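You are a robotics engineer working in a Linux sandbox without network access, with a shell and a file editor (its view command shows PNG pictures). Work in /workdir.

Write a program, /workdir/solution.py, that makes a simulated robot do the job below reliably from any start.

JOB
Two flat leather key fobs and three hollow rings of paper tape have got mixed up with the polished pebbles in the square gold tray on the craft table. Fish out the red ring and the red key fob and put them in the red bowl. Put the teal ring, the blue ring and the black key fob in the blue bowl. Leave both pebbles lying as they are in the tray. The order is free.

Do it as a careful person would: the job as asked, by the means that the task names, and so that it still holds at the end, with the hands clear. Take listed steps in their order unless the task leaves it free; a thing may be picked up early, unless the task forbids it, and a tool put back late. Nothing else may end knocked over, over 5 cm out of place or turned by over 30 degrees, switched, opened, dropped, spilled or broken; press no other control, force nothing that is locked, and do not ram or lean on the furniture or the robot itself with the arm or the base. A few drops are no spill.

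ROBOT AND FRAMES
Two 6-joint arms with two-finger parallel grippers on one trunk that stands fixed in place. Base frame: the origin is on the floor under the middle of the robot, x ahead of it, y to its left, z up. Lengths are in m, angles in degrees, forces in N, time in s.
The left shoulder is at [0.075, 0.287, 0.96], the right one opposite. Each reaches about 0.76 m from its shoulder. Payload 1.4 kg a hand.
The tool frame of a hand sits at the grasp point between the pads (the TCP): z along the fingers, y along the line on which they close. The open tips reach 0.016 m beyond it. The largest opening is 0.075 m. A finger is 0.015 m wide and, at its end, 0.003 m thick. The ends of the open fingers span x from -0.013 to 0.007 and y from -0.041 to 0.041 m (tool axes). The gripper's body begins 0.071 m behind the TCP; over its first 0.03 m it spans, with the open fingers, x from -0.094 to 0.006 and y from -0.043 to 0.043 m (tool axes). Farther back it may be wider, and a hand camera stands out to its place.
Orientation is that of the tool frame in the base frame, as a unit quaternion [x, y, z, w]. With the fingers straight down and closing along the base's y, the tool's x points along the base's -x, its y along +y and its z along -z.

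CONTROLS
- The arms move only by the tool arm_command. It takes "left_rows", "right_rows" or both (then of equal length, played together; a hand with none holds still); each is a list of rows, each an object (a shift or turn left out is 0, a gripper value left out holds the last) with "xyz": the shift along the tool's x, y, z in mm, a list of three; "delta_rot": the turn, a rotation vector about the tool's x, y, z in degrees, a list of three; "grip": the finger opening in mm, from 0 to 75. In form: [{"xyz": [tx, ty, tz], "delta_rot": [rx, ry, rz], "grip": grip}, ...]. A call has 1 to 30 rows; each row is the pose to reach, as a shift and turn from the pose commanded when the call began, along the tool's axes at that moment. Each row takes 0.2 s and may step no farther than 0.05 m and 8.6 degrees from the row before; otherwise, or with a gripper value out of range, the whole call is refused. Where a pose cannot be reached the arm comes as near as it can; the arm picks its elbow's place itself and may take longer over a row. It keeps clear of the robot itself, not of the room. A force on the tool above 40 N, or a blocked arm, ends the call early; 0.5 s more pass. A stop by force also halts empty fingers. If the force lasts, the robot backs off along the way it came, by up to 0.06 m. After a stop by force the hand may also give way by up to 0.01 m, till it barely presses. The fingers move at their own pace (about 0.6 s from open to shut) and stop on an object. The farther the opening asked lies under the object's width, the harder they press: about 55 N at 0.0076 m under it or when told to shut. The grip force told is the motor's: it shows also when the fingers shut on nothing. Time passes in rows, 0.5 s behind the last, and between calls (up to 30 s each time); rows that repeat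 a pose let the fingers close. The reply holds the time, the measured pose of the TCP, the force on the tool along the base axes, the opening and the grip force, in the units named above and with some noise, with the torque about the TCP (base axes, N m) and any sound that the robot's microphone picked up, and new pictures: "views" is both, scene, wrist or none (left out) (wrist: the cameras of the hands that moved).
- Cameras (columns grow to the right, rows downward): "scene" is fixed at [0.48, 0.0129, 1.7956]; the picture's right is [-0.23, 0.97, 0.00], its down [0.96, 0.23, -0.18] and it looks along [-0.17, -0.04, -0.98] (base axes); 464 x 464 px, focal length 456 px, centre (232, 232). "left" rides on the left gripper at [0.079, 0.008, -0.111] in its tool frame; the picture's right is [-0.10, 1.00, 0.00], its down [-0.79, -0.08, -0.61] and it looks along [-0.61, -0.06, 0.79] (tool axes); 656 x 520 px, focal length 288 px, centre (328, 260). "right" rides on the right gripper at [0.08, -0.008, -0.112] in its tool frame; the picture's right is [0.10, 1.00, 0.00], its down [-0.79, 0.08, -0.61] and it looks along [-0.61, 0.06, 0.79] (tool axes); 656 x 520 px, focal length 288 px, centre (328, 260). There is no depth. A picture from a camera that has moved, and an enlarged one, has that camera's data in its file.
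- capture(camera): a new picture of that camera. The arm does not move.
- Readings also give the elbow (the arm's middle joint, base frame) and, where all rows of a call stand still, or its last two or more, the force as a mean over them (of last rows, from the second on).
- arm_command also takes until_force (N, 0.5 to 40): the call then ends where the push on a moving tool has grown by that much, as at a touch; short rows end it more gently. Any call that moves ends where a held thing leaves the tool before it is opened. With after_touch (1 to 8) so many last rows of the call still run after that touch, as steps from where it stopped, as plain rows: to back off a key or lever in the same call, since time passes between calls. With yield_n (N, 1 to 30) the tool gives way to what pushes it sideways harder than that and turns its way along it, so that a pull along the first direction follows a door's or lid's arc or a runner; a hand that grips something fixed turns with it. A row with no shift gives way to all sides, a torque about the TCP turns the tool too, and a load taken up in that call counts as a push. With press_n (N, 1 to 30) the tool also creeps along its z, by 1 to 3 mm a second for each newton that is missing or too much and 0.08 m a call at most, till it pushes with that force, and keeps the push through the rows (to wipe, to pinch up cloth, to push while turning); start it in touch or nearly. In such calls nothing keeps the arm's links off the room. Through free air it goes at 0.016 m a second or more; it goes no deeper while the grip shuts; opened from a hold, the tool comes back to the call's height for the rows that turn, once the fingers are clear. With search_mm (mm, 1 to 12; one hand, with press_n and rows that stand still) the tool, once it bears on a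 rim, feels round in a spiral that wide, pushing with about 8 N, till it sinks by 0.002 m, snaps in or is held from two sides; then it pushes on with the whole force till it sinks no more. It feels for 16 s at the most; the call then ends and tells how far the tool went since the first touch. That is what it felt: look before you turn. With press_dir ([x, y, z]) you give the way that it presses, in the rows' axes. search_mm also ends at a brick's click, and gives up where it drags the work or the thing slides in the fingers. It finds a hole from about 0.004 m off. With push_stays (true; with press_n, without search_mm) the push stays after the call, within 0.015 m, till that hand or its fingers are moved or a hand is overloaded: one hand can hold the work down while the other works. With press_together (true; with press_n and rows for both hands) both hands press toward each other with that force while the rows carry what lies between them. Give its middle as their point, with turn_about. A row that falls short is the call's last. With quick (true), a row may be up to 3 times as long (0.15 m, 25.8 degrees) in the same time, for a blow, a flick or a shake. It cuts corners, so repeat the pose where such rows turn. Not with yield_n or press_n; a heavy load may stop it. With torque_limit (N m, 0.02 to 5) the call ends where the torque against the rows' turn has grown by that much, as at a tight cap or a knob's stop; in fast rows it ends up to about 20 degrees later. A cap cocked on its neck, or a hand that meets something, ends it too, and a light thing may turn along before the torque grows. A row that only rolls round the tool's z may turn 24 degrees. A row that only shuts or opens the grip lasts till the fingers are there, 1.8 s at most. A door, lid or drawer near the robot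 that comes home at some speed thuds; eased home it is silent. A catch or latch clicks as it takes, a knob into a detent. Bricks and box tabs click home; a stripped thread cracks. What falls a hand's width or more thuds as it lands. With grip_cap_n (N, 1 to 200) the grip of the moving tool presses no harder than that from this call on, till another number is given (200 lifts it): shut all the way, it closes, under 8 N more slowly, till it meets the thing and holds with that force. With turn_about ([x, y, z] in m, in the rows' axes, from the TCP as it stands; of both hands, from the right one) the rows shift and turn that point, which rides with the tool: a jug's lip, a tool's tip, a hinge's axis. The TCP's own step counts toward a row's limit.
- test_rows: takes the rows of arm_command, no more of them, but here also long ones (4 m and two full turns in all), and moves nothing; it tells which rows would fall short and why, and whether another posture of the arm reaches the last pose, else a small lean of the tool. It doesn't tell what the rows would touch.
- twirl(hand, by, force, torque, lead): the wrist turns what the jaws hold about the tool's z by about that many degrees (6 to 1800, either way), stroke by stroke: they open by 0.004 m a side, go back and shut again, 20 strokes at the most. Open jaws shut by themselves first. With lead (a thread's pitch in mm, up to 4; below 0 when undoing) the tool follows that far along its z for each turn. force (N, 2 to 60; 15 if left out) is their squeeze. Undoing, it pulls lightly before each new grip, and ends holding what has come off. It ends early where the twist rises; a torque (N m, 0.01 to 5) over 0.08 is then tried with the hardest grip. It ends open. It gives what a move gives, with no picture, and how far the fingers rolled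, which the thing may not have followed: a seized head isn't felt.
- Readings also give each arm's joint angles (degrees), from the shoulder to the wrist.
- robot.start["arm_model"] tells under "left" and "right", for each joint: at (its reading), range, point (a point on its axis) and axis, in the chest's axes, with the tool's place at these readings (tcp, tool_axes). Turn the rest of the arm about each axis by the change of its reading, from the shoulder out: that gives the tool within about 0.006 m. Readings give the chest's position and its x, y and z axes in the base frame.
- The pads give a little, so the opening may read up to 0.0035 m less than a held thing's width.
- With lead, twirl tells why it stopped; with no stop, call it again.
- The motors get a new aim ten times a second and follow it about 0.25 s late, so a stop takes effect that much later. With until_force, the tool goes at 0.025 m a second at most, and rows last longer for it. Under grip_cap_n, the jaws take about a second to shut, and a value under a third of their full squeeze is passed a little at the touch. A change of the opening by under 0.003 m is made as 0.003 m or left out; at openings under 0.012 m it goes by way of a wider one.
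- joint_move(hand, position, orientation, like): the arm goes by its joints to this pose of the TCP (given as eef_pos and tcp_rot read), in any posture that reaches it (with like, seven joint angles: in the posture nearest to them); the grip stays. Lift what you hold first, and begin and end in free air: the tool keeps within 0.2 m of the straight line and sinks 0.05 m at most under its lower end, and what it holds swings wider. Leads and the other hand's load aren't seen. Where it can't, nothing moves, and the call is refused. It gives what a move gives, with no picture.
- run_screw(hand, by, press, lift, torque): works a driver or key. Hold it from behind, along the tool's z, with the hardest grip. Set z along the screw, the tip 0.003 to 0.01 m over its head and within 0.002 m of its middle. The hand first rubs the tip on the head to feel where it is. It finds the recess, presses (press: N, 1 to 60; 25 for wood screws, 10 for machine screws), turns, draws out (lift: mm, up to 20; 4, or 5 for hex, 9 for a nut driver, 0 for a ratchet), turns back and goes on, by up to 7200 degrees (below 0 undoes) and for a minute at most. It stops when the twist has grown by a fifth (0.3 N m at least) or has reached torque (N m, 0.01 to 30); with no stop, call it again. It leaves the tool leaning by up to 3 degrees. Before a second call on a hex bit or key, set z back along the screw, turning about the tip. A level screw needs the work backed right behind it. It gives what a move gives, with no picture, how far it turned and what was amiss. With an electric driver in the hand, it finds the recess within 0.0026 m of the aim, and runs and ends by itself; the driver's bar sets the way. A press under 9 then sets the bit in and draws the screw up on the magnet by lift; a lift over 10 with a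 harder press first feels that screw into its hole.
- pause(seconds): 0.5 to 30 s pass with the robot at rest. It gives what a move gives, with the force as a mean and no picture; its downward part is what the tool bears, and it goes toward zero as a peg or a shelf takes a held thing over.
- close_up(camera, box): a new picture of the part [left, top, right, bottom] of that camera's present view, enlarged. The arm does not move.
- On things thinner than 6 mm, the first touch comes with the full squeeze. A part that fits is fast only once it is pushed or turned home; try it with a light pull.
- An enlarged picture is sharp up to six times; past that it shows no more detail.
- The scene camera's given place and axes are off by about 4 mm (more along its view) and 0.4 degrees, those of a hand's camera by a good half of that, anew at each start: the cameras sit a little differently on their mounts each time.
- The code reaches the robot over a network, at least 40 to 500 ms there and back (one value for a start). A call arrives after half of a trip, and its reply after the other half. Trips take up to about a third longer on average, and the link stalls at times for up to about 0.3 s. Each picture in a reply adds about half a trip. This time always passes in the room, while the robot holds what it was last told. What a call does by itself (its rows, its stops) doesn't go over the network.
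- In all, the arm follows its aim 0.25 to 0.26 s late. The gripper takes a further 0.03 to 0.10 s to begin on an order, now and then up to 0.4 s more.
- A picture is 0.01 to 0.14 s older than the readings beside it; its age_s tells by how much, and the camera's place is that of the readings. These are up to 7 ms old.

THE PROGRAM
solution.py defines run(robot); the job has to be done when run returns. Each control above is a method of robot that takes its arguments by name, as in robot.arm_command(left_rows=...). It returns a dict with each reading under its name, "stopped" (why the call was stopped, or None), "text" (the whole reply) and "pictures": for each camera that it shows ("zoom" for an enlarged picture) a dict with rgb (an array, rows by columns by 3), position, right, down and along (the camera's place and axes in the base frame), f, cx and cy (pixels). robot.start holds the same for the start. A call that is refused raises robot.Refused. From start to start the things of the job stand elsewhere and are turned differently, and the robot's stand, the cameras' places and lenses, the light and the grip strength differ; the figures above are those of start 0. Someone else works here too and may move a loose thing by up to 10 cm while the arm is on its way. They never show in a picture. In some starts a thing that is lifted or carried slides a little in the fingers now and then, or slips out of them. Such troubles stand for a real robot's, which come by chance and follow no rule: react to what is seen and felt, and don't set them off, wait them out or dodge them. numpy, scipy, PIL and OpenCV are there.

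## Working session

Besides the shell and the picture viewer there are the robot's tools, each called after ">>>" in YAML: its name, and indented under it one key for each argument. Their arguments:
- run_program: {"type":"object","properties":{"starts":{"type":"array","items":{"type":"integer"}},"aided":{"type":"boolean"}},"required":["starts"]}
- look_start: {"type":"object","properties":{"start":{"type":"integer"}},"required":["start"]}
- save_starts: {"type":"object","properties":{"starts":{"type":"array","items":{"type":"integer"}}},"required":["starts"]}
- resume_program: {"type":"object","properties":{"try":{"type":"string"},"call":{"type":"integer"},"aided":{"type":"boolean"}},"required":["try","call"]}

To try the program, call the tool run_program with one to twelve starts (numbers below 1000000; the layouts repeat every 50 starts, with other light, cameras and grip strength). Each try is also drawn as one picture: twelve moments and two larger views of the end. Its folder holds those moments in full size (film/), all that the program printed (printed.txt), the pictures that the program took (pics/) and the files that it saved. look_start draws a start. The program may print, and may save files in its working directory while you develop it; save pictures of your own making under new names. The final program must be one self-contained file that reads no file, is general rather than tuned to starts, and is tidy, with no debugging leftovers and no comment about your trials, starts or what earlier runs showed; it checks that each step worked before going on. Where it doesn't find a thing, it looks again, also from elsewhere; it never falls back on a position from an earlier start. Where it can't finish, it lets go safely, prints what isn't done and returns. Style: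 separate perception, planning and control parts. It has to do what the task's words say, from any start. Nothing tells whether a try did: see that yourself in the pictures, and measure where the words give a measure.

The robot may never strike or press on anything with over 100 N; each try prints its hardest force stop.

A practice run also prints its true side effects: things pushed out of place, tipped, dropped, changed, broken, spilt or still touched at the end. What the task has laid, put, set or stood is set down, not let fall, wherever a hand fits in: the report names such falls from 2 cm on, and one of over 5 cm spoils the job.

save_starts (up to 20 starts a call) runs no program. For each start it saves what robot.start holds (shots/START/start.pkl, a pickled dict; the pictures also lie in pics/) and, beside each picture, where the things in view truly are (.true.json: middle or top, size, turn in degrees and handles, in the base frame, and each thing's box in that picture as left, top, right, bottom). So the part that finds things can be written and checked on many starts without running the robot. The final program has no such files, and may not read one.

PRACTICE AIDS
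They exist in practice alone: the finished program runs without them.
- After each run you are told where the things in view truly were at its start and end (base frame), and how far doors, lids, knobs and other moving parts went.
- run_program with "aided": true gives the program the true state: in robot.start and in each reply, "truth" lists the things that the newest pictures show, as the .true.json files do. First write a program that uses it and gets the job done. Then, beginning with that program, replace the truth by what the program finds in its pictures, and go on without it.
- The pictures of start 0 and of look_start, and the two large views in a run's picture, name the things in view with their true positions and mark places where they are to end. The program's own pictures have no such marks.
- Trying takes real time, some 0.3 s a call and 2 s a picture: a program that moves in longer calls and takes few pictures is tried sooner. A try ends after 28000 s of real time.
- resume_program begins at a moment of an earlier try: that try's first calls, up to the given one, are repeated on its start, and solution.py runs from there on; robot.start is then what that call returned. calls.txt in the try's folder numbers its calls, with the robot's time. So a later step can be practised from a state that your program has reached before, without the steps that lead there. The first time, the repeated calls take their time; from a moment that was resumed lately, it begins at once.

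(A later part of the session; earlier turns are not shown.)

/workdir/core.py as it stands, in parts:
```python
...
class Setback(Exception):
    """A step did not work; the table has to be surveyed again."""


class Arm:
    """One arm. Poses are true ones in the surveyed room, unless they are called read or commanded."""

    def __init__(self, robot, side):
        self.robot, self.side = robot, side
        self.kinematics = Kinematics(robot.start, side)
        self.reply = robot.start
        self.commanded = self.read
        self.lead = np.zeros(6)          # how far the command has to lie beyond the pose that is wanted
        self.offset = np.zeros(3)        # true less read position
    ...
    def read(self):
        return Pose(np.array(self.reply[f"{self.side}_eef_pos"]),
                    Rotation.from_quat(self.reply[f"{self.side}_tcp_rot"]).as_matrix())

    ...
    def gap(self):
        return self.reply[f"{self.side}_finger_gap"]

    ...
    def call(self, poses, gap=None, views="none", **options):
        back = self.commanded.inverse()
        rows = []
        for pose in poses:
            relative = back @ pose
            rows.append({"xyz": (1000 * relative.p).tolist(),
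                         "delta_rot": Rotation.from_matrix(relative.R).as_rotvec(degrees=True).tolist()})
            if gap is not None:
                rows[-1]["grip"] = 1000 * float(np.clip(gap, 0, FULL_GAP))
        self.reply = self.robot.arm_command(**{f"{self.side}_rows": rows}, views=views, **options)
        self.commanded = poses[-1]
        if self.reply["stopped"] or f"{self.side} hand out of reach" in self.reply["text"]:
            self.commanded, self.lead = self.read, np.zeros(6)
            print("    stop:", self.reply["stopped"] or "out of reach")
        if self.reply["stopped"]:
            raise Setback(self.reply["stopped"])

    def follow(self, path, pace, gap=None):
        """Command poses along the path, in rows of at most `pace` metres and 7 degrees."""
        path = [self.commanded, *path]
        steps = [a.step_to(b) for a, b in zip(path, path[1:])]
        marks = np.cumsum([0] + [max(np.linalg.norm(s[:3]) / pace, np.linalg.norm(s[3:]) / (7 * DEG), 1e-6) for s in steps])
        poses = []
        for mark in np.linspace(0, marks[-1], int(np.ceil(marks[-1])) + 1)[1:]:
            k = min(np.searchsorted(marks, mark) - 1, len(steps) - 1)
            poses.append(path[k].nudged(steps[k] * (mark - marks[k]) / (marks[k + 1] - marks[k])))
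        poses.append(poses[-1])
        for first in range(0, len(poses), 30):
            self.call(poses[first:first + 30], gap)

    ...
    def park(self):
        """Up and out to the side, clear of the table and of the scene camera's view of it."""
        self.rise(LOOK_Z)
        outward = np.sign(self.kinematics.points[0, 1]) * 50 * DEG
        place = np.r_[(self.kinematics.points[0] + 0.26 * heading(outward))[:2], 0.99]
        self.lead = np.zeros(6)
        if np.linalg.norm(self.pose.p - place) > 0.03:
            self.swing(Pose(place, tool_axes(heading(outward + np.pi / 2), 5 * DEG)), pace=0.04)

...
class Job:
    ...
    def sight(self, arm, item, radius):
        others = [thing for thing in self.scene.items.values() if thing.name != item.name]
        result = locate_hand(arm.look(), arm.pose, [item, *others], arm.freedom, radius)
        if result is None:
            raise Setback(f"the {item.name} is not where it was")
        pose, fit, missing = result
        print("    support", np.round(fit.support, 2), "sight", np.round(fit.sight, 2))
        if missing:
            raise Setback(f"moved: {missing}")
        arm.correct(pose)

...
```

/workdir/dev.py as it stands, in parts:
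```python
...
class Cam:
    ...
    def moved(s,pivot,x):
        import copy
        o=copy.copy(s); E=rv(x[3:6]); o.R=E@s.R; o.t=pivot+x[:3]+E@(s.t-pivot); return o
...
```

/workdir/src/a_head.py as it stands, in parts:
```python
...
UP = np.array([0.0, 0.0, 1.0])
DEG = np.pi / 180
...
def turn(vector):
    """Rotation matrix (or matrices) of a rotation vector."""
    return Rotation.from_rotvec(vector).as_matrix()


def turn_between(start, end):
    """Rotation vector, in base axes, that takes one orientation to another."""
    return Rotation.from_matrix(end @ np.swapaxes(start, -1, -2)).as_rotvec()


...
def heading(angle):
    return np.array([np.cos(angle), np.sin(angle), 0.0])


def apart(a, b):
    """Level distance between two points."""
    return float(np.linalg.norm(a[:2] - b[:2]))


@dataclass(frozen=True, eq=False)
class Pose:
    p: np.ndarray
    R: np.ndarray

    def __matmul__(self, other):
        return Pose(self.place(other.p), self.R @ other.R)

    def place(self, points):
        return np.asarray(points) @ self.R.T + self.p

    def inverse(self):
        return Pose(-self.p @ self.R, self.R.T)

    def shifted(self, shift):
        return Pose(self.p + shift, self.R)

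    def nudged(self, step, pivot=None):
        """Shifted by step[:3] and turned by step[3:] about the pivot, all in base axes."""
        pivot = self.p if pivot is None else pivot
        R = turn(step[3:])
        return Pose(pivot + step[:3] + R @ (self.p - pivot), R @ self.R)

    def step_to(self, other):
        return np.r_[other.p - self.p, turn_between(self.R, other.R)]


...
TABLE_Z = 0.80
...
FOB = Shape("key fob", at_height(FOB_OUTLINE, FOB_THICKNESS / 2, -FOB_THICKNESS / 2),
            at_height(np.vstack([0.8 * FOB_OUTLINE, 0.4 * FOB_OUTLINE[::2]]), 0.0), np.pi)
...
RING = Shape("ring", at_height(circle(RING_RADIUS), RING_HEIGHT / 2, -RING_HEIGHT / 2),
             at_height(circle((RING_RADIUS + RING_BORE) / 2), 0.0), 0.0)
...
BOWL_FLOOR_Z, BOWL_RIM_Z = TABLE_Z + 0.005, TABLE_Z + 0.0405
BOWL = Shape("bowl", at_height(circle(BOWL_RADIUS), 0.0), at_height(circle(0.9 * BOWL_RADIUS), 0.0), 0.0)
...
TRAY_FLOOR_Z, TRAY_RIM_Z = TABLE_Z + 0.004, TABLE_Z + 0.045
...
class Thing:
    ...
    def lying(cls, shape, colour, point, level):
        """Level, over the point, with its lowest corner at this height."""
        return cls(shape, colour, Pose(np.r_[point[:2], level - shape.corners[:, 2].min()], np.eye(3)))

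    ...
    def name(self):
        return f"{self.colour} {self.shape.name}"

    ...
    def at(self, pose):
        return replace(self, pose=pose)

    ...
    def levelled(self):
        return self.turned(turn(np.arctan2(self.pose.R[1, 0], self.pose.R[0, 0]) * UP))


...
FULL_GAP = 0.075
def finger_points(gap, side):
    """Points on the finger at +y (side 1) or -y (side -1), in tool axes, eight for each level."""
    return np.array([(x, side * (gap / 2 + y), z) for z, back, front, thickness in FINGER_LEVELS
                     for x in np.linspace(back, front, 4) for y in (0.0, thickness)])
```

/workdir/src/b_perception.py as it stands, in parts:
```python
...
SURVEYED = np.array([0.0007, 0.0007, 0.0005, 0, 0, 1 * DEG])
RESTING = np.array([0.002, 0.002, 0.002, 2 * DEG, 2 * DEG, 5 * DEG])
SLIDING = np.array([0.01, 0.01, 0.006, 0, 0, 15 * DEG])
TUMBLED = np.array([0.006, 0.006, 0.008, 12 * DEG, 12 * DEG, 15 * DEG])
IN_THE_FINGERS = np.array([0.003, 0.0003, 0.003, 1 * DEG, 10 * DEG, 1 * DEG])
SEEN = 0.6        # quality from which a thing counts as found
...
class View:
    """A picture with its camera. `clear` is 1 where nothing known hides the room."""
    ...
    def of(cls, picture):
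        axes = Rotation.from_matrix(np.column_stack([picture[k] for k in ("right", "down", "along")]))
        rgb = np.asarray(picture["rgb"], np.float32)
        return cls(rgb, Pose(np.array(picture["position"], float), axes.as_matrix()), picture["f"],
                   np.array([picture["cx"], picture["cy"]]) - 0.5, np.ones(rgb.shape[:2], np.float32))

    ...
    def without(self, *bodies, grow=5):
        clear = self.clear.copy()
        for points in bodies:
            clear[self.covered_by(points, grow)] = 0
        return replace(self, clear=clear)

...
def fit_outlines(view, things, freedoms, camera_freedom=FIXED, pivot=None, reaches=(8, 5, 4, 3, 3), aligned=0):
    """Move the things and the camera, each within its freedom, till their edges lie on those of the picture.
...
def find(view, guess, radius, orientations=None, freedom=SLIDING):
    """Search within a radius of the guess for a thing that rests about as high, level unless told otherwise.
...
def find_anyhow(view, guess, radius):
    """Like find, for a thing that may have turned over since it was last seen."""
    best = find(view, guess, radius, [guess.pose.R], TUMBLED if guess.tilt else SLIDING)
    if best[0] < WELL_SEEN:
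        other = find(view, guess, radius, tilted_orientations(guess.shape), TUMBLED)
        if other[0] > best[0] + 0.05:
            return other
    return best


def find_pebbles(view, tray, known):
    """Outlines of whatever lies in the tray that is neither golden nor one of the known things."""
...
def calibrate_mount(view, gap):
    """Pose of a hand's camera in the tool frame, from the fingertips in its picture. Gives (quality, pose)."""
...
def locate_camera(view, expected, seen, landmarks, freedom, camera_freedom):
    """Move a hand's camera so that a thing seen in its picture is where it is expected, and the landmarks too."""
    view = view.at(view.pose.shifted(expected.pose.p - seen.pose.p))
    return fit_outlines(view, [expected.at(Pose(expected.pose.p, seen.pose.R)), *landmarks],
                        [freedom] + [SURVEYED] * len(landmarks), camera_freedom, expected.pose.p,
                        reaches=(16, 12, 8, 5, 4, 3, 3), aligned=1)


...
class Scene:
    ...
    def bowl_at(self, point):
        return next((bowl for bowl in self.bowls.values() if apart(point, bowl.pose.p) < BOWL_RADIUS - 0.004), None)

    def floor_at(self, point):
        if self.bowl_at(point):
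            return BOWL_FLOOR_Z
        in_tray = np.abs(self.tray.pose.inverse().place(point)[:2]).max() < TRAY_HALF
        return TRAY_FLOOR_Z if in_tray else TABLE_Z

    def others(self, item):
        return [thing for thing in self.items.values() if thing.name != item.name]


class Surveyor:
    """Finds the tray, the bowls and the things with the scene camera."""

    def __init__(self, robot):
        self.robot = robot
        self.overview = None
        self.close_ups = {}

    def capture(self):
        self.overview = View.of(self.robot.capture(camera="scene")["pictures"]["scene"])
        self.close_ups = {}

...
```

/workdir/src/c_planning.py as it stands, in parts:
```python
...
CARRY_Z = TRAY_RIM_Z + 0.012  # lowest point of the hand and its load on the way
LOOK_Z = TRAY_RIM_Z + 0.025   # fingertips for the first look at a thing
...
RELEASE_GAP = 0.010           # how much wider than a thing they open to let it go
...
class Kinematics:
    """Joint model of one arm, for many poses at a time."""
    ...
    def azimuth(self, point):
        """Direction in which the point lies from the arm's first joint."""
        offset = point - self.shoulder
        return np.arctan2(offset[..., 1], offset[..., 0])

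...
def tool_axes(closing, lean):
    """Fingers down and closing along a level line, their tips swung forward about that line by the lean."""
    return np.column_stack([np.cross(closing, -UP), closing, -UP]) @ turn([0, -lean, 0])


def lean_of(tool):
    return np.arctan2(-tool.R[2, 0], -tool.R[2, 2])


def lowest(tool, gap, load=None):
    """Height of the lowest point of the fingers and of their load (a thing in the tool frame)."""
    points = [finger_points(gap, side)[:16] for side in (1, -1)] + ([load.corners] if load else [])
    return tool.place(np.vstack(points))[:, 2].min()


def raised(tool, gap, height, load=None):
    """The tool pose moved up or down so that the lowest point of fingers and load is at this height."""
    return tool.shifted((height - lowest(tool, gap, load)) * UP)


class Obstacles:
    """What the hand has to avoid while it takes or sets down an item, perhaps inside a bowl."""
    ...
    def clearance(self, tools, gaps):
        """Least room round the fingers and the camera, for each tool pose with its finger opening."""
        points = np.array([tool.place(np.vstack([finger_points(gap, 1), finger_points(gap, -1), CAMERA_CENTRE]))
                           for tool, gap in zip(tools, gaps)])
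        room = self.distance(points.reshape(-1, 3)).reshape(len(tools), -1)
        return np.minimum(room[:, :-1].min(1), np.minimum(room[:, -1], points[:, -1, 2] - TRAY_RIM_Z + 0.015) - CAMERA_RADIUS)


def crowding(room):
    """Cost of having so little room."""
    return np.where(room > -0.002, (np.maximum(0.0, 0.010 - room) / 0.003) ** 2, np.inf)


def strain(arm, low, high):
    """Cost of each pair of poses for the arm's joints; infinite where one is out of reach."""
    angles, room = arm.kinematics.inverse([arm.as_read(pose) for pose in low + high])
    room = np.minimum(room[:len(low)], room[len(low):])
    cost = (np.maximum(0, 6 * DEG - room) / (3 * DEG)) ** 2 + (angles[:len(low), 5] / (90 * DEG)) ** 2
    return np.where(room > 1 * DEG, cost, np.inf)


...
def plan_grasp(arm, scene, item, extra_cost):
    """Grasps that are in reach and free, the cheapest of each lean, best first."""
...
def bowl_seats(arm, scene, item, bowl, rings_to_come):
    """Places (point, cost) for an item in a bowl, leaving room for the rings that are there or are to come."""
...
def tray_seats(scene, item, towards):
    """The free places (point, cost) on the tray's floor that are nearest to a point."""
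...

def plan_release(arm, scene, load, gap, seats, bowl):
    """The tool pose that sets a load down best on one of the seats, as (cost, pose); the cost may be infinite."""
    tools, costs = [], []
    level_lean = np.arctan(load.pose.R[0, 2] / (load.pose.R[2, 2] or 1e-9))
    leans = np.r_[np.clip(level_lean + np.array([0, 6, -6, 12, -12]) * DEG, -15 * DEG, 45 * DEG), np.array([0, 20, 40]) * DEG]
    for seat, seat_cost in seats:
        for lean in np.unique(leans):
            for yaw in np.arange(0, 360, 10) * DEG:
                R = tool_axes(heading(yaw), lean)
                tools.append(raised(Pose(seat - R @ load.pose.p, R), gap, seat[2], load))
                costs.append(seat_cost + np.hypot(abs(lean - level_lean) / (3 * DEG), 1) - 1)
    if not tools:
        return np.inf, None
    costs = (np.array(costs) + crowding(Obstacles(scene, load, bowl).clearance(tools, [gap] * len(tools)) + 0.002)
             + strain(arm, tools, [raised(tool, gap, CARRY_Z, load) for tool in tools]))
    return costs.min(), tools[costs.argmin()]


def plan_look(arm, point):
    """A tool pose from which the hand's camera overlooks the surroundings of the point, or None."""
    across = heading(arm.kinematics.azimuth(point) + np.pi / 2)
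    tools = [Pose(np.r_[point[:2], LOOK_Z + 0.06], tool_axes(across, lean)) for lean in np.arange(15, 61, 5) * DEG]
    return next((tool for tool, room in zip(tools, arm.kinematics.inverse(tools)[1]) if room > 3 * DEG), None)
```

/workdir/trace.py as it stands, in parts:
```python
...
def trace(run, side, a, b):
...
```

```bash
cd /workdir && python3 - <<'EOF'
s=open('/workdir/src/c_planning.py').read()
a=s.index("def plan_release("); b=s.index("def plan_look(")
s=s[:a]+'''@dataclass
class Release:
    R: np.ndarray     # of the tool
    seat: np.ndarray  # the point under the load's middle on which it is to rest
    cost: float

    def tool(self, gap, load):
        return raised(Pose(self.seat - self.R @ load.pose.p, self.R), gap, self.seat[2], load)


def plan_release(arm, scene, load, gap, seats, bowl):
    """The best way to set a load down, as level as may be, on one of the seats; None if there is none."""
    level = np.arctan(load.pose.R[0, 2] / (load.pose.R[2, 2] or 1e-9))
    leans = np.unique(np.clip(np.r_[level + np.array([0, 6, -6, 12, -12]) * DEG, 0, 20 * DEG, 40 * DEG], -15 * DEG, 45 * DEG))
    options = [Release(tool_axes(heading(yaw), lean), seat, seat_cost + np.hypot((lean - level) / (3 * DEG), 1) - 1)
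               for seat, seat_cost in seats for lean in leans for yaw in np.arange(0, 360, 10) * DEG]
    if not options:
        return None
    tools = [option.tool(gap, load) for option in options]
    room = Obstacles(scene, load, bowl).clearance(tools, [gap] * len(tools))
    costs = (crowding(room + 0.002) + strain(arm, tools, [raised(tool, gap, CARRY_Z, load) for tool in tools])
             + [option.cost for option in options])
    return replace(options[costs.argmin()], cost=costs.min()) if np.isfinite(costs.min()) else None


'''+s[b:]
open('/workdir/src/c_planning.py','w').write(s)
s=open('/workdir/src/b_perception.py').read()
s=s.replace('''    def others(self, item):
        return [thing for thing in self.items.values() if thing.name != item.name]
''','''    def others(self, item):
        return [thing for thing in self.items.values() if thing.name != item.name]

    def landmarks(self, item):
        """Things near the item whose places are known well."""
        level = [thing for thing in self.others(item) if thing.tilt == 0 and not self.bowl_at(thing.pose.p)]
        return [thing for thing in [*level, *self.bowls.values()] if apart(thing.pose.p, item.pose.p) < 0.15]

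    def shift_bowl(self, bowl, shift):
        """Take note that a bowl has been moved with what lies in it."""
        for thing in list(self.items.values()):
            if self.bowl_at(thing.pose.p) is bowl:
                self.items[thing.name] = thing.at(thing.pose.shifted(shift))
        self.bowls[bowl.colour] = bowl.at(bowl.pose.shifted(shift))
''')
s=s.replace("thing.tilt == 0 and","thing.tilt < 1 * DEG and").replace("TUMBLED if guess.tilt else SLIDING","TUMBLED if guess.tilt > 1 * DEG else SLIDING")
open('/workdir/src/b_perception.py','w').write(s)
EOF
cat > src/d_control.py <<'EOF'


# ======================================================================================
# Control
# ======================================================================================

GRIP_FORCE = 8.0  # N
EMPTY_GAP = 0.0015
# How far the hand's pose may be from where it is believed to be, before and after its first sighting.
UNCALIBRATED = np.array([0.02] * 3 + [4 * DEG] * 3)
CALIBRATED = np.array([0.02] * 3 + [1.2 * DEG] * 3)


class Setback(Exception):
    """A step did not work; the table has to be surveyed again."""


class Arm:
    """One arm. Poses are true ones in the surveyed room, unless they are called read or commanded."""

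    def __init__(self, robot, side):
        self.robot, self.side = robot, side
        self.kinematics = Kinematics(robot.start, side)
        self.reply = robot.start
        self.commanded = self.read
        self.load = None          # the thing in the fingers, in the tool frame
        self.error = np.zeros(6)  # true less read pose; its turn is in axes that swing round with the arm
        self.sightings = []       # (place, error) of each time that the camera told the true pose
        self.mount = (0.6, None)  # best (quality, pose) of the camera in the tool frame
        self.camera_view()

    # ---- readings

    @property
    def read(self):
        return Pose(np.array(self.reply[f"{self.side}_eef_pos"]),
                    Rotation.from_quat(self.reply[f"{self.side}_tcp_rot"]).as_matrix())

    @property
    def gap(self):
        return self.reply[f"{self.side}_finger_gap"]

    @property
    def pose(self):
        return self.read.nudged(self.error_at(self.read.p))

    @property
    def lag(self):
        """How far friction, sag or a touch keep the tool from its command."""
        return self.read.step_to(self.commanded)

    @property
    def reach(self):
        return apart(self.read.p, self.kinematics.shoulder)

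    def error_at(self, point):
        return np.r_[self.error[:3], turn(self.kinematics.azimuth(point) * UP) @ self.error[3:]]

    def as_read(self, pose):
        return pose.nudged(-self.error_at(pose.p))

    def camera_view(self):
        """The last picture of the hand's camera, in the tool frame, with the hand masked out."""
        view = View.of(self.reply["pictures"][self.side])
        view = view.at(self.read.inverse() @ view.pose)
        if self.gap > 0.055:
            self.mount = max(self.mount, calibrate_mount(view, self.gap), key=lambda mount: mount[0])
        palm = np.vstack([finger_points(FULL_GAP, side)[-8:] for side in (1, -1)])
        return view.at(self.mount[1] or view.pose).without(
            finger_points(self.gap, 1), finger_points(self.gap, -1), np.vstack([palm, palm - 0.04 * UP]))

    def look(self):
        """A new picture of the hand's camera, placed in the room. It also tells how a load sits in the fingers."""
        self.call([self.commanded], views="wrist")
        view = self.camera_view()
        if self.load:
            fit = fit_outlines(view, [self.load], [IN_THE_FINGERS], reaches=(10, 8, 5, 4, 3, 3))
            debug(f"    in hand {fit.support[0]:.2f} {(self.load.pose.step_to(fit.things[0].pose) * np.repeat([1e3, 1 / DEG], 3)).round(1)} gap {self.gap}")
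            if fit.support[0] > SEEN:
                self.load = fit.things[0]
            view = view.without(self.load.corners, grow=8)
        return view.at(self.pose @ view.pose)

    def locate(self, view, expected, seen, landmarks, freedom):
        """Learn the tool's true pose from a thing seen in a picture of `look`, and from landmarks. Gives the fit."""
        fit = locate_camera(view, expected, seen, landmarks, freedom, CALIBRATED if self.sightings else UNCALIBRATED)
        pose = fit.view.pose @ view.pose.inverse() @ self.pose
        error = self.read.step_to(pose)
        self.error = np.r_[error[:3], error[3:] @ turn(self.kinematics.azimuth(pose.p) * UP)]
        self.sightings.append((pose.p, self.error))
        debug(f"    error {(error[:3] * 1e3).round(1)} {(error[3:] / DEG).round(1)} support {np.round(fit.support, 2)} sight {np.round(fit.sight, 1)} tilt {fit.things[0].tilt / DEG:.0f} moved {((fit.things[0].pose.p - expected.pose.p) * 1e3).round(1)} mount {self.mount[0]:.2f}")
        return fit

    # ---- moving

    def call(self, poses, gap=None, views="none", **options):
        rows = []
        for pose in poses:
            relative = self.commanded.inverse() @ pose
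            rows.append({"xyz": (1000 * relative.p).tolist(),
                         "delta_rot": Rotation.from_matrix(relative.R).as_rotvec(degrees=True).tolist()})
            if gap is not None:
                rows[-1]["grip"] = 1000 * float(np.clip(gap, 0, FULL_GAP))
        try:
            self.reply = self.robot.arm_command(**{f"{self.side}_rows": rows}, views=views, **options)
        except self.robot.Refused as refusal:
            raise Setback(f"a move was refused: {refusal}") from None
        ended_short = self.reply["stopped"] or f"{self.side} hand out of reach" in self.reply["text"]
        self.commanded = self.read if ended_short else poses[-1]
        if ended_short: debug("    short:", self.reply["text"].splitlines()[-1])
        if self.reply["stopped"]:
            raise Setback(self.reply["stopped"])
        if self.load and self.gap < EMPTY_GAP:
            raise Setback(f"the {self.load.name} has left the fingers")

    def follow(self, path, pace, gap=None):
        """Command poses along the path, in rows of at most `pace` metres and 7 degrees."""
        path = [self.commanded, *path]
        steps = [a.step_to(b) for a, b in zip(path, path[1:])]
        lengths = [max(np.linalg.norm(step[:3]) / pace, np.linalg.norm(step[3:]) / (7 * DEG), 1e-6) for step in steps]
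        marks = np.cumsum([0] + lengths)
        poses = []
        for mark in np.linspace(0, marks[-1], int(np.ceil(marks[-1])) + 1)[1:]:
            k = min(np.searchsorted(marks, mark) - 1, len(steps) - 1)
            poses.append(path[k].nudged(steps[k] * (mark - marks[k]) / lengths[k]))
        poses.append(poses[-1])
        for first in range(0, len(poses), 30):
            self.call(poses[first:first + 30], gap)

    def swing(self, pose, gap=None, pace=0.03):
        """A long move above the things, with the errors that the arm showed last near its goal."""
        if self.sightings:
            _, self.error = min(reversed(self.sightings), key=lambda sighting: round(apart(sighting[0], pose.p), 2))
        goal = self.as_read(pose).shifted(max(self.lag[2], 0) * UP)
        self.follow(self.kinematics.swing(self.commanded, goal, lambda tool: lowest(tool, self.gap, self.load)), pace, gap)

    def approach(self, pose, tolerance, gap=None):
        """A short move, corrected until the tool stands at the pose or slightly under it."""
        for attempt in range(4):
            miss = self.pose.step_to(pose)
            debug(f"      miss {(miss[:3] * 1e3).round(1)} {(miss[3:] / DEG).round(1)} lag {(self.lag[:3] * 1e3).round(1)}")
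            if 0 < miss[2] < 0.005:
                miss[2] = 0
            if (np.linalg.norm(miss[:2]) < tolerance and miss[2] > -2 * tolerance and miss[2] <= 0
                    and np.linalg.norm(miss[3:]) < 1 * DEG and (attempt or gap is None)):
                return
            if self.lag[2] < -0.025:
                raise Setback("something is in the hand's way")
            self.follow([self.commanded.nudged(miss)], 0.015, gap)

    def descend(self, pose, beyond=0.0):
        """Down to the pose, or so far beyond it, unless the tool touches first. Gives its height over the pose."""
        most_lag = max(0.03 * self.reach, 0.005 - self.lag[2])
        for _ in range(10):
            miss = self.pose.step_to(pose)
            height, spare = -miss[2], most_lag + self.lag[2]
            debug(f"      down {(miss[:3] * 1e3).round(1)} {(miss[3:] / DEG).round(1)} lag {self.lag[2] * 1e3:.1f} of {most_lag * 1e3:.1f} F {self.reply[self.side + '_force']}")
            if height + beyond < 0.001 or spare < 0.001:
                break
            if height > 0.005:
                step = np.r_[miss[:2], -np.clip(height - 0.006, 0.002, 0.010), miss[3:]]
            else:
                step = np.r_[0, 0, -min(height + beyond, spare), 0, 0, 0]
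            self.follow([self.commanded.nudged(step)], 0.005)
        return self.pose.p[2] - pose.p[2]

    def rise(self, height):
        """Straight up till fingers and load are at least this high."""
        for _ in range(3):
            missing = height - lowest(self.pose, self.gap, self.load)
            debug(f"      rise {missing * 1e3:.1f} lag {self.lag[2] * 1e3:.1f}")
            if missing < 0.002:
                return
            self.follow([self.read.shifted((missing + max(self.lag[2], 0.012 * self.reach)) * UP)], 0.015)

    def shut(self):
        self.call([self.commanded], 0.0, grip_cap_n=GRIP_FORCE)
        self.call([self.commanded] * 2)

    def open(self, gap):
        self.load = None
        self.call([self.commanded], gap)

    def park(self):
        """Up and out to the side, clear of the table and of the scene camera's view of it."""
        outward = np.sign(self.kinematics.shoulder[1]) * 50 * DEG
        place = np.r_[(self.kinematics.shoulder + 0.26 * heading(outward))[:2], 0.99]
        if np.linalg.norm(self.pose.p - place) > 0.04:
            self.rise(LOOK_Z)
            self.swing(Pose(place, tool_axes(heading(outward + np.pi / 2), 5 * DEG)), pace=0.04)


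# ======================================================================================
# The job
# ======================================================================================

MOST_TRIES = 8     # for each thing
DETOUR_COST = 12   # of setting a thing down in the tray on its way, against the costs of the planner


@dataclass
class Task:
    shape: Shape
    colour: str
    bowl: str
    tries: int = 0
    set_down: bool = False   # a hand has set it into its bowl
    in_bowl: bool = False    # it was in its bowl when last seen
    last_seen: np.ndarray = None
    failed_lines: list = field(default_factory=list)  # closing lines of grasps that came to nothing

    @property
    def name(self):
        return f"{self.colour} {self.shape.name}"

    @property
    def done(self):
        return self.set_down and self.in_bowl


@dataclass
class Plan:
    arm: Arm
    grasp: Grasp
    direct: bool  # straight to the bowl, not by way of a better place in the tray
    cost: float


class Job:
    def __init__(self, robot):
        self.arms = [Arm(robot, side) for side in ("left", "right")]
        self.surveyor = Surveyor(robot)
        self.scene = Scene()
        # The flat fobs go first, so that the rings come to lie on them.
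        self.tasks = [Task(FOB, "red", "red"), Task(RING, "red", "red"),
                      Task(FOB, "black", "blue"), Task(RING, "teal", "blue"), Task(RING, "blue", "blue")]

    # ---- knowing where things are

    def survey(self, tasks):
        self.scene = self.surveyor.survey([(task.shape, task.colour) for task in tasks],
                                          [task.name for task in tasks if task.done], self.scene)
        if self.scene.tray is None:
            raise Setback("the tray is not to be seen")
        for task in tasks:
            if task.name in self.scene.items:
                self.note(task, self.scene.items[task.name])

    def note(self, task, item):
        self.scene.items[task.name] = item
        bowl = self.scene.bowl_at(item.pose.p)
        task.last_seen = item.pose.p
        task.in_bowl = bowl is not None and bowl.colour == task.bowl
        task.set_down = task.set_down and task.in_bowl

    def look_around(self, shape, colour, points):
        """Seek with the hands' cameras what the scene camera has not found."""
        for point in points:
            arm = min(self.arms, key=lambda option: apart(option.kinematics.shoulder, point))
            vantage = plan_look(arm, point)
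            if vantage is None:
                continue
            arm.swing(vantage, gap=FULL_GAP)
            view = arm.look()
            arm.park()
            level = BOWL_RIM_Z if shape is BOWL else self.scene.floor_at(point)
            quality, thing = (find if shape is BOWL else find_anyhow)(view, Thing.lying(shape, colour, point, level), 0.12)
            debug(f"    look around {point.round(3)} {quality:.2f} {thing.pose.p.round(3)}")
            if quality > SEEN + 0.1:
                return thing
        raise Setback(f"the {colour} {shape.name} is not to be seen")

    def sight_item(self, arm, item, radius, strict):
        """Find the item with the hand's camera, and from it the hand. Gives the item's refined pose."""
        view = arm.look()
        quality, seen = find_anyhow(view, item, radius)
        debug(f"    seen {quality:.2f} {((seen.pose.p - item.pose.p) * 1e3).round(1)} tilt {seen.tilt / DEG:.0f}")
        if quality < SEEN or apart(seen.pose.p, item.pose.p) > radius:
            raise Setback(f"the {item.name} is not where it was")
        raised_by = max(seen.pose.p[2] - item.pose.p[2] - 0.012, 0)  # it may lie on something
        landmarks = self.scene.landmarks(item)
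        fit = arm.locate(view, item.at(item.pose.shifted(raised_by * UP)), seen, landmarks,
                         RESTING if seen.tilt < 1 * DEG and not raised_by else TUMBLED)
        for thing, support, sight in zip(landmarks, fit.support[1:], fit.sight[1:]):
            if strict and support < 0.3 and sight > 0.7:
                arm.sightings.pop()
                raise Setback(f"the {thing.name} is not where it was")
        return fit.things[0] if fit.things[0].tilt > 4 * DEG else fit.things[0].at(
            Pose(fit.things[0].pose.p, fit.things[0].levelled().pose.R))

    # ---- planning

    def release_in_bowl(self, arm, task, load, gap):
        bowl = self.scene.bowls[task.bowl]
        more_rings = any(other.shape is RING and other.bowl == task.bowl for other in self.tasks if other is not task)
        return plan_release(arm, self.scene, load, gap, bowl_seats(arm, self.scene, load, bowl, more_rings), bowl)

    def release_in_tray(self, arm, task, load, gap):
        nearer = min(self.arms, key=lambda option: apart(option.kinematics.shoulder, self.scene.bowls[task.bowl].pose.p))
        return plan_release(arm, self.scene, load, gap, tray_seats(self.scene, load, nearer.kinematics.shoulder), None)

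    def plan(self, task, item, arms, like=None):
        """The cheapest way to take the item and bring it to its bowl or nearer to it; `like` is a grasp to keep to."""
        def extra_cost(grasp):
            cost = 4.0 * sum(abs(line @ grasp.tool.R[:, 1]) > 0.9 for line in task.failed_lines)
            return cost + (np.arccos(min((np.trace(like.tool.R.T @ grasp.tool.R) - 1) / 2, 1)) / (20 * DEG) if like else 0)

        best = Plan(None, None, False, np.inf)
        for arm in arms:
            grasps = plan_grasp(arm, self.scene, item, extra_cost)
            for direct, planner in ((True, self.release_in_bowl), (False, self.release_in_tray)):
                for grasp in grasps[:8]:
                    cost = grasp.cost + DETOUR_COST * (not direct)
                    if cost < best.cost - 1:
                        release = planner(arm, task, item.at(grasp.tool.inverse() @ item.pose), grasp.width + RELEASE_GAP)
                        if release and cost + release.cost < best.cost:
                            best = Plan(arm, grasp, direct, cost + release.cost)
            if best.cost < DETOUR_COST:
                break
        if best.arm is None:
            raise Setback(f"there is no way to take the {item.name}")
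        debug(f"    plan {best.arm.side} direct {best.direct} lean {lean_of(best.grasp.tool) / DEG:.0f} closing {best.grasp.tool.R[:2, 1].round(2)} width {best.grasp.width:.3f} gap {best.grasp.gap:.3f} cost {best.grasp.cost:.1f} of {best.cost:.1f}")
        return best

    # ---- acting

    def pick(self, task, item, plan):
        """Take the item and lift it. Gives the plan as it was carried out."""
        arm, strict = plan.arm, task.tries < MOST_TRIES / 2
        for _ in range(3):
            arm.swing(raised(plan.grasp.tool, plan.grasp.gap, LOOK_Z), gap=plan.grasp.gap)
            item = self.sight_item(arm, item, 0.03, strict)
            before, plan = plan, self.plan(task, item, [arm], like=plan.grasp)
            if np.linalg.norm(turn_between(before.grasp.tool.R, plan.grasp.tool.R)) < 25 * DEG:
                break
        grasp = plan.grasp
        arm.approach(raised(grasp.tool, grasp.gap, TRAY_RIM_Z + 0.014), 0.003, gap=grasp.gap)
        arm.approach(grasp.tool.shifted(0.025 * UP), 0.003)
        closer = self.sight_item(arm, item, 0.01, strict)
        grasp.tool = grasp.tool.shifted(closer.pose.p - item.pose.p)
        task.failed_lines.append(grasp.tool.R[:, 1])
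        if arm.descend(grasp.tool, beyond=0.003 * grasp.on_floor) > 0.006:
            raise Setback(f"the fingers are held up above the {item.name}")
        arm.shut()
        debug(f"    gap {arm.gap} force {arm.reply[arm.side + '_gripper_force']} at {(arm.pose.step_to(grasp.tool)[:3] * 1e3).round(1)}")
        if abs(arm.gap - grasp.width + 0.002) > 0.007:
            arm.open(grasp.gap)
            raise Setback(f"the fingers missed the {item.name}")
        task.failed_lines.pop()
        task.set_down = task.in_bowl = False
        load = arm.pose.inverse() @ closer.pose
        arm.load = closer.at(load.shifted((0, -load.p[1], 0)))
        return plan

    def carry_to_bowl(self, arm, task):
        """Bring the load over its bowl, following the bowl if it has been moved. Gives the way to release it."""
        for _ in range(4):
            bowl, gap = self.scene.bowls[task.bowl], arm.gap + RELEASE_GAP
            release = self.release_in_bowl(arm, task, arm.load, gap)
            if release is None:
                break
            debug(f"    release cost {release.cost:.1f} lean {lean_of(release) / DEG:.0f} closing {release.R[:2, 1].round(2)} seat {((release.seat - bowl.pose.p) * 1e3).round(1)}")
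            arm.swing(raised(release.tool(gap, arm.load), gap, CARRY_Z, arm.load), pace=0.025)
            view = arm.look()
            quality, seen = find(view, bowl, 0.12)
            debug(f"    bowl {quality:.2f} {((seen.pose.p - bowl.pose.p) * 1e3).round(1)}")
            if quality > SEEN and apart(seen.pose.p, bowl.pose.p) < 0.025:
                arm.locate(view, bowl, seen, [], SURVEYED)
                return release
            if quality > SEEN:
                self.scene.shift_bowl(bowl, (seen.pose.p - bowl.pose.p) * (1, 1, 0))
            elif aside := plan_look(arm, self.scene.tray.pose.p):
                arm.swing(raised(aside, gap, CARRY_Z, arm.load), pace=0.025)
                self.survey([other for other in self.tasks if other.done])
        raise Setback(f"the {task.name} cannot be brought to the {task.bowl} bowl")

    def set_down(self, arm, tool, most_drop):
        """From above this tool pose, lower the load till it rests, let go and withdraw."""
        gap = arm.gap + RELEASE_GAP
        arm.approach(raised(tool, gap, TRAY_RIM_Z + 0.008, arm.load), 0.003)
        arm.approach(tool.shifted(0.022 * UP), 0.002)
        if arm.descend(tool, beyond=0.001) > most_drop:
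            raise Setback(f"the {arm.load.name} is held up above its place")
        debug(f"    released at {(arm.pose @ arm.load.pose).p.round(4)} bottom {arm.load.at(arm.pose @ arm.load.pose).bottom:.4f} gap {arm.gap}")
        arm.open(gap)
        arm.rise(LOOK_Z)

    def carry_and_set_down(self, arm, tool, most_drop):
        arm.rise(CARRY_Z)
        arm.swing(raised(tool, arm.gap, CARRY_Z, arm.load), pace=0.025)
        self.set_down(arm, tool, most_drop)

    def let_go(self, arm, origin):
        """After a setback with a load: put it back where it was taken if it is still held, and open the hand."""
        load, arm.load = arm.load, None
        try:
            arm.call([arm.commanded] * 4)
            if arm.gap > EMPTY_GAP:
                arm.load = load
                self.carry_and_set_down(arm, origin, np.inf)
                return
        except Setback:
            arm.load = None
            if arm.gap > EMPTY_GAP:
                arm.descend(raised(arm.pose, arm.gap, TABLE_Z, load))
        arm.open(arm.gap + 2 * RELEASE_GAP)

    def transfer(self, task):
        tray = self.scene.tray.pose.p
        if task.bowl not in self.scene.bowls:
            sides = [tray + (x, y, 0) for x in (-0.05, 0.08) for y in (0.28, -0.28)]
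            self.scene.bowls[task.bowl] = self.look_around(BOWL, task.bowl, sides)
        bowl = self.scene.bowls[task.bowl]
        if task.name not in self.scene.items:
            points = [point for point in (task.last_seen, bowl.pose.p, tray, (bowl.pose.p + tray) / 2) if point is not None]
            self.note(task, self.look_around(task.shape, task.colour, points))
            if task.done:
                return
        item = self.scene.items[task.name]
        arms = sorted(self.arms, key=lambda option: apart(option.kinematics.shoulder, bowl.pose.p))
        plan = self.pick(task, item, self.plan(task, item, arms))
        arm = plan.arm
        try:
            arm.rise(CARRY_Z)
            gap = arm.gap + RELEASE_GAP
            if plan.direct:
                self.set_down(arm, self.carry_to_bowl(arm, task).tool(gap, arm.load), 0.02)
                task.set_down = True
            elif release := self.release_in_tray(arm, task, arm.load, gap):
                self.carry_and_set_down(arm, release.tool(gap, arm.load), 0.02)
        finally:
            task.last_seen = arm.pose.p
            if arm.load:
                self.let_go(arm, plan.grasp.tool)

    def run(self):
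        for _ in range(MOST_TRIES * len(self.tasks)):
            try:
                for arm in self.arms:
                    arm.park()
                self.survey(self.tasks)
                task = next((task for task in self.tasks if not task.done and task.tries < MOST_TRIES), None)
                if task is None:
                    break
                task.tries += 2 if task.in_bowl else 1
                debug("TASK", task.name, task.tries)
                self.transfer(task)
            except Setback as setback:
                print(f"Setback: {setback}")
        for task in self.tasks:
            if not task.in_bowl:
                print(f"Not done: the {task.name} was not seen in the {task.bowl} bowl.")
            elif not task.set_down:
                print(f"Not done properly: the {task.name} fell into the {task.bowl} bowl and could not be set down anew.")
        if all(task.done for task in self.tasks):
            print("Done: all five things were set down and seen in their bowls.")


def run(robot):
    Job(robot).run()
EOF
cat > src/z_debug.py <<'EOF'


import builtins, pickle, traceback, time, random
_lines = []
def debug(*a):
    _lines.append(" ".join(str(x) for x in a))
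def print(*a):
    debug("PRINT", *a); builtins.print(str(" ".join(str(x) for x in a))[:90])

DROPS = __DROPS__
_run = run
def run(robot):
    np.set_printoptions(suppress=True, linewidth=200)
    log = [("start", {}, robot.start)]
    class Tap:
        start = robot.start
        Refused = robot.Refused
        def __getattr__(self, name):
            def call(**kw):
                r = getattr(robot, name)(**kw)
                if r.get("pictures"):
                    debug("      [log", len(log), list(r["pictures"]), "]")
                log.append((name, kw, r))
                return r
            return call
    if DROPS:
        rng = random.Random(int(1e4 * robot.start["left_eef_pos"][0]) + int(1e6 * robot.start["right_eef_pos"][1]) + DROPS)
        dropped = set()
        follow = Arm.follow
        def dropping(self, path, pace, gap=None):
            if self.load and len(path) > 10 and self.load.name not in dropped and apart(path[0].p, path[-1].p) > 0.05:
                dropped.add(self.load.name)
                k = rng.randrange(3, len(path))
                follow(self, path[:k], pace, gap)
                debug("TEST DROP", self.load.name, self.pose.p.round(3))
                load, self.load = self.load, None
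                self.call([self.commanded], self.gap + 0.012)
                self.call([self.commanded], 0.0)
                self.load = load
                raise Setback("test drop")
            follow(self, path, pace, gap)
        Arm.follow = dropping
    t = time.process_time()
    try:
        _run(Tap())
    except Exception:
        debug(traceback.format_exc()); builtins.print("CRASH", traceback.format_exc()[-300:])
    debug("cpu", time.process_time() - t)
    open("debug.txt", "w").write("\n".join(_lines) + "\n")
    pickle.dump(log, open("log.pkl", "wb"))
EOF
cat > build.sh <<'EOF'
#!/bin/sh
# ./build.sh [final | drop seed]
cd /workdir
cat src/a_head.py src/b_perception.py src/c_planning.py src/d_control.py > /tmp/all.py
{ cat /tmp/all.py; printf '\n\ndebug = print\n'; } > core.py
if [ "$1" = final ]; then grep -v 'debug(' /tmp/all.py > solution.py
else { cat /tmp/all.py; sed "s/__DROPS__/${1:-0}/" src/z_debug.py; } > solution.py; fi
python3 -c "import core, solution"
EOF
./build.sh && cat > t7.py <<'EOF'
# offline: replay hand pictures of v1 runs through the new perception
import sys,time; from lg import *; import core as P; from core import *; from viz import *
np.set_printoptions(suppress=True, linewidth=220, precision=3)
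class Fake:
    Refused=KeyError
    def __init__(s,L): s.L=L; s.start=L[0][2]; s.k=0
    def capture(s,**kw): return s.L[s.k][2]
    def close_up(s,camera,box):
        # nearest logged zoom if it matches the tray, else crop
        p=s.L[s.k][2]['pictures']['scene']; l,t,r,b=box; z=464/(r-l)
        q=s.L[s.k+1][2]['pictures']['zoom']
        if abs(q['f']-p['f']*z)<0.05*q['f'] and abs((p['cx']-l)*z-q['cx'])<25 and abs((p['cy']-t)*z-q['cy'])<25: return s.L[s.k+1][2]
        return {'pictures':{'zoom':dict(p,rgb=cv2.resize(np.asarray(p['rgb'])[t:b,l:r],(464,464),interpolation=cv2.INTER_CUBIC),f=p['f']*z,cx=(p['cx']-l)*z,cy=(p['cy']-t)*z)}}
    def arm_command(s,**kw): return s.L[s.k][2]
for run,seq in (('004_start19',[(4,'right',0,7,12),(29,'right',1,32,40),(54,'left',2,57,63),(89,'left',3,92,97),(124,'left',4,127,132)]),):
    L=load(run); F=Fake(L); job=Job(F)
    for ks,side,ti,k1,k2 in seq:
        F.k=ks; t=time.time(); job.survey(job.tasks[ti:]); print('survey %.1fs'%(time.time()-t))
        task=job.tasks[ti]; item=job.scene.items[task.name]; arm=job.arms[side=='right']
        t=time.time(); job.plan(task,item,[arm]); print('plan %.1fs'%(time.time()-t))
        for k,r in ((k1,0.03),(k2,0.01)):
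            F.k=k; t=time.time(); item=job.sight_item(arm,item,r,True); print('sight %.1fs'%(time.time()-t))
            v=arm.look(); print('   pebbles in hand view',[(p.mean(0).round(3),np.ptp(p,axis=0).round(3)) for p in find_pebbles(v,job.scene.tray,job.scene.items.values())])
EOF
python3 t7.py
```

```text
  gold tray 1.00 [0.533 0.044 0.845]
  red bowl 0.81 [ 0.458 -0.283  0.841]
  blue bowl 0.67 [0.589 0.371 0.841]
  red ring 0.92 [ 0.583 -0.006  0.812] tilt 0
  teal ring 0.92 [0.583 0.099 0.812] tilt 0
  blue ring 0.86 [0.467 0.044 0.812] tilt 0
  red key fob 1.00 [ 0.513 -0.021  0.806] tilt 0
  black key fob 1.00 [0.513 0.11  0.806] tilt 0
  pebbles [array([0.623, 0.048]), array([0.545, 0.047])]
survey 1.6s
    plan right direct True lean 27 closing [-1. -0.] width 0.040 gap 0.058 cost 2.7 of 2.7
plan 0.7s
    seen 1.00 [-8.6 12.2  6. ] tilt 0
    error [10.  -9.9 -4.5] [-2.1  0.3  1. ] support [1.   0.98 0.24 0.97 1.  ] sight [1.  1.  0.1 0.5 1. ] tilt 1 moved [ 0.4  0.9 -1.1] mount 0.98
sight 0.1s
   pebbles in hand view [(array([0.62 , 0.043]), array([0.026, 0.042])), (array([0.543, 0.041]), array([0.031, 0.04 ]))]
    seen 1.00 [-0.5  0.6 -0.2] tilt 0
    error [ 10.7 -10.1  -4.5] [-2.3  0.1  1.3] support [1.   0.97 0.   0.97 1.  ] sight [1.  0.9 0.  0.4 1. ] tilt 1 moved [ 0.2 -0.1  0.1] mount 0.98
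sight 0.1s
   pebbles in hand view [(array([0.625, 0.046]), array([0.029, 0.049])), (array([0.536, 0.041]), array([0.012, 0.043]))]
  gold tray 1.00 [0.533 0.044 0.845]
  red bowl 0.78 [ 0.457 -0.283  0.841]
  blue bowl 0.69 [0.589 0.371 0.841]
  red ring 0.93 [ 0.583 -0.006  0.812] tilt 0
  teal ring 0.92 [0.583 0.099 0.812] tilt 0
  blue ring 0.86 [0.467 0.044 0.812] tilt 0
  black key fob 1.00 [0.513 0.11  0.806] tilt 0
  pebbles [array([0.624, 0.047]), array([0.545, 0.048])]
survey 1.3s
    plan right direct True lean 33 closing [-0.34  0.94] width 0.044 gap 0.062 cost 1.8 of 1.8
plan 1.6s
    seen 0.97 [1.9 0.2 0.6] tilt 0
    error [  8.  -10.1  -5.2] [-2.2  0.4  0.8] support [0.98 0.99 0.62 1.  ] sight [1.  1.  0.3 1. ] tilt 1 moved [-1.   0.3 -0.2] mount 1.00
sight 0.1s
   pebbles in hand view [(array([0.546, 0.046]), array([0.039, 0.035])), (array([0.624, 0.048]), array([0.033, 0.037]))]
    seen 0.99 [-0.9  0.1  1.2] tilt 0
    error [  8.  -10.5  -5.8] [-2.3  0.4  0.5] support [0.99 0.96 0.56 1.  ] sight [1.  0.9 0.2 0.8] tilt 1 moved [-0.7 -0.4  0.4] mount 1.00
sight 0.1s
   pebbles in hand view [(array([0.544, 0.043]), array([0.044, 0.041]))]
  gold tray 1.00 [0.533 0.044 0.845]
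  red bowl 0.77 [ 0.457 -0.282  0.841]
  blue bowl 0.69 [0.589 0.371 0.841]
  teal ring 0.93 [0.583 0.099 0.812] tilt 0
  blue ring 0.85 [0.467 0.044 0.812] tilt 0
  black key fob 1.00 [0.513 0.11  0.806] tilt 0
  pebbles [array([0.624, 0.048]), array([0.546, 0.047])]
survey 1.1s
    plan left direct True lean 15 closing [1. 0.] width 0.040 gap 0.058 cost 1.5 of 2.5
plan 1.4s
    seen 0.98 [ 3.2 -9.4  2.4] tilt 0
    error [ 3.   5.2 -2.1] [2.9 4.3 1.5] support [1.   0.97 0.98] sight [1.  1.  0.4] tilt 1 moved [ 0.1 -0.9 -1.6] mount 1.00
sight 0.1s
   pebbles in hand view [(array([0.624, 0.047]), array([0.029, 0.039])), (array([0.539, 0.046]), array([0.022, 0.029]))]
    seen 1.00 [-5.5 -2.2  0.6] tilt 0
    error [ 7.7  7.2 -3. ] [2.9 3.6 2. ] support [1.   0.98 0.42] sight [1.  0.8 0.2] tilt 1 moved [-0.3  0.   0.2] mount 1.00
sight 0.1s
   pebbles in hand view [(array([0.626, 0.055]), array([0.029, 0.032])), (array([0.541, 0.049]), array([0.023, 0.031]))]
  gold tray 1.00 [0.533 0.044 0.845]
  red bowl 0.75 [ 0.458 -0.282  0.841]
  blue bowl 0.56 [0.589 0.371 0.841]
  teal ring 0.92 [0.583 0.1   0.812] tilt 0
  blue ring 0.86 [0.467 0.044 0.812] tilt 0
  pebbles [array([0.624, 0.048]), array([0.545, 0.047])]
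survey 0.8s
    plan left direct True lean 24 closing [0.34 0.94] width 0.044 gap 0.062 cost 0.9 of 1.5
plan 3.1s
    seen 0.97 [7.5 6.7 4.9] tilt 0
    error [-0.2  1.4 -8.2] [1.6 4.2 2.1] support [0.96 1.  ] sight [1.  0.5] tilt 0 moved [-0.9 -0.6 -0.3] mount 1.00
sight 0.1s
   pebbles in hand view [(array([0.543, 0.048]), array([0.038, 0.031])), (array([0.622, 0.051]), array([0.033, 0.031]))]
    seen 0.99 [-2.9 -1.   0.7] tilt 0
    error [ 3.   2.3 -8.9] [1.7 4.5 1.8] support [0.99 0.68] sight [1.  0.3] tilt 1 moved [-0.1 -0.1  0.2] mount 1.00
sight 0.1s
   pebbles in hand view [(array([0.547, 0.048]), array([0.038, 0.034]))]
  gold tray 1.00 [0.533 0.044 0.845]
  red bowl 0.73 [ 0.458 -0.282  0.841]
  blue bowl 0.59 [0.589 0.371 0.841]
  blue ring 0.87 [0.467 0.044 0.812] tilt 0
  pebbles [array([0.623, 0.047]), array([0.546, 0.048])]
survey 0.7s
    plan left direct True lean 24 closing [0.5  0.87] width 0.044 gap 0.062 cost 0.9 of 1.5
plan 7.3s
    seen 0.98 [-6.  -3.3 -3.4] tilt 0
    error [ 8.9  5.4 -5.4] [2.6 4.  1.7] support [0.97] sight [1.] tilt 0 moved [ 0. -0. -0.] mount 1.00
sight 0.1s
   pebbles in hand view [(array([0.543, 0.048]), array([0.041, 0.028]))]
    seen 0.97 [-0.3 -1.5 -0.2] tilt 0
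    error [ 9.5  6.8 -5.6] [2.7 3.8 1.7] support [0.98] sight [1.] tilt 1 moved [-0.  0.  0.] mount 1.00
sight 0.1s
   pebbles in hand view [(array([0.54 , 0.038]), array([0.039, 0.019]))]
```

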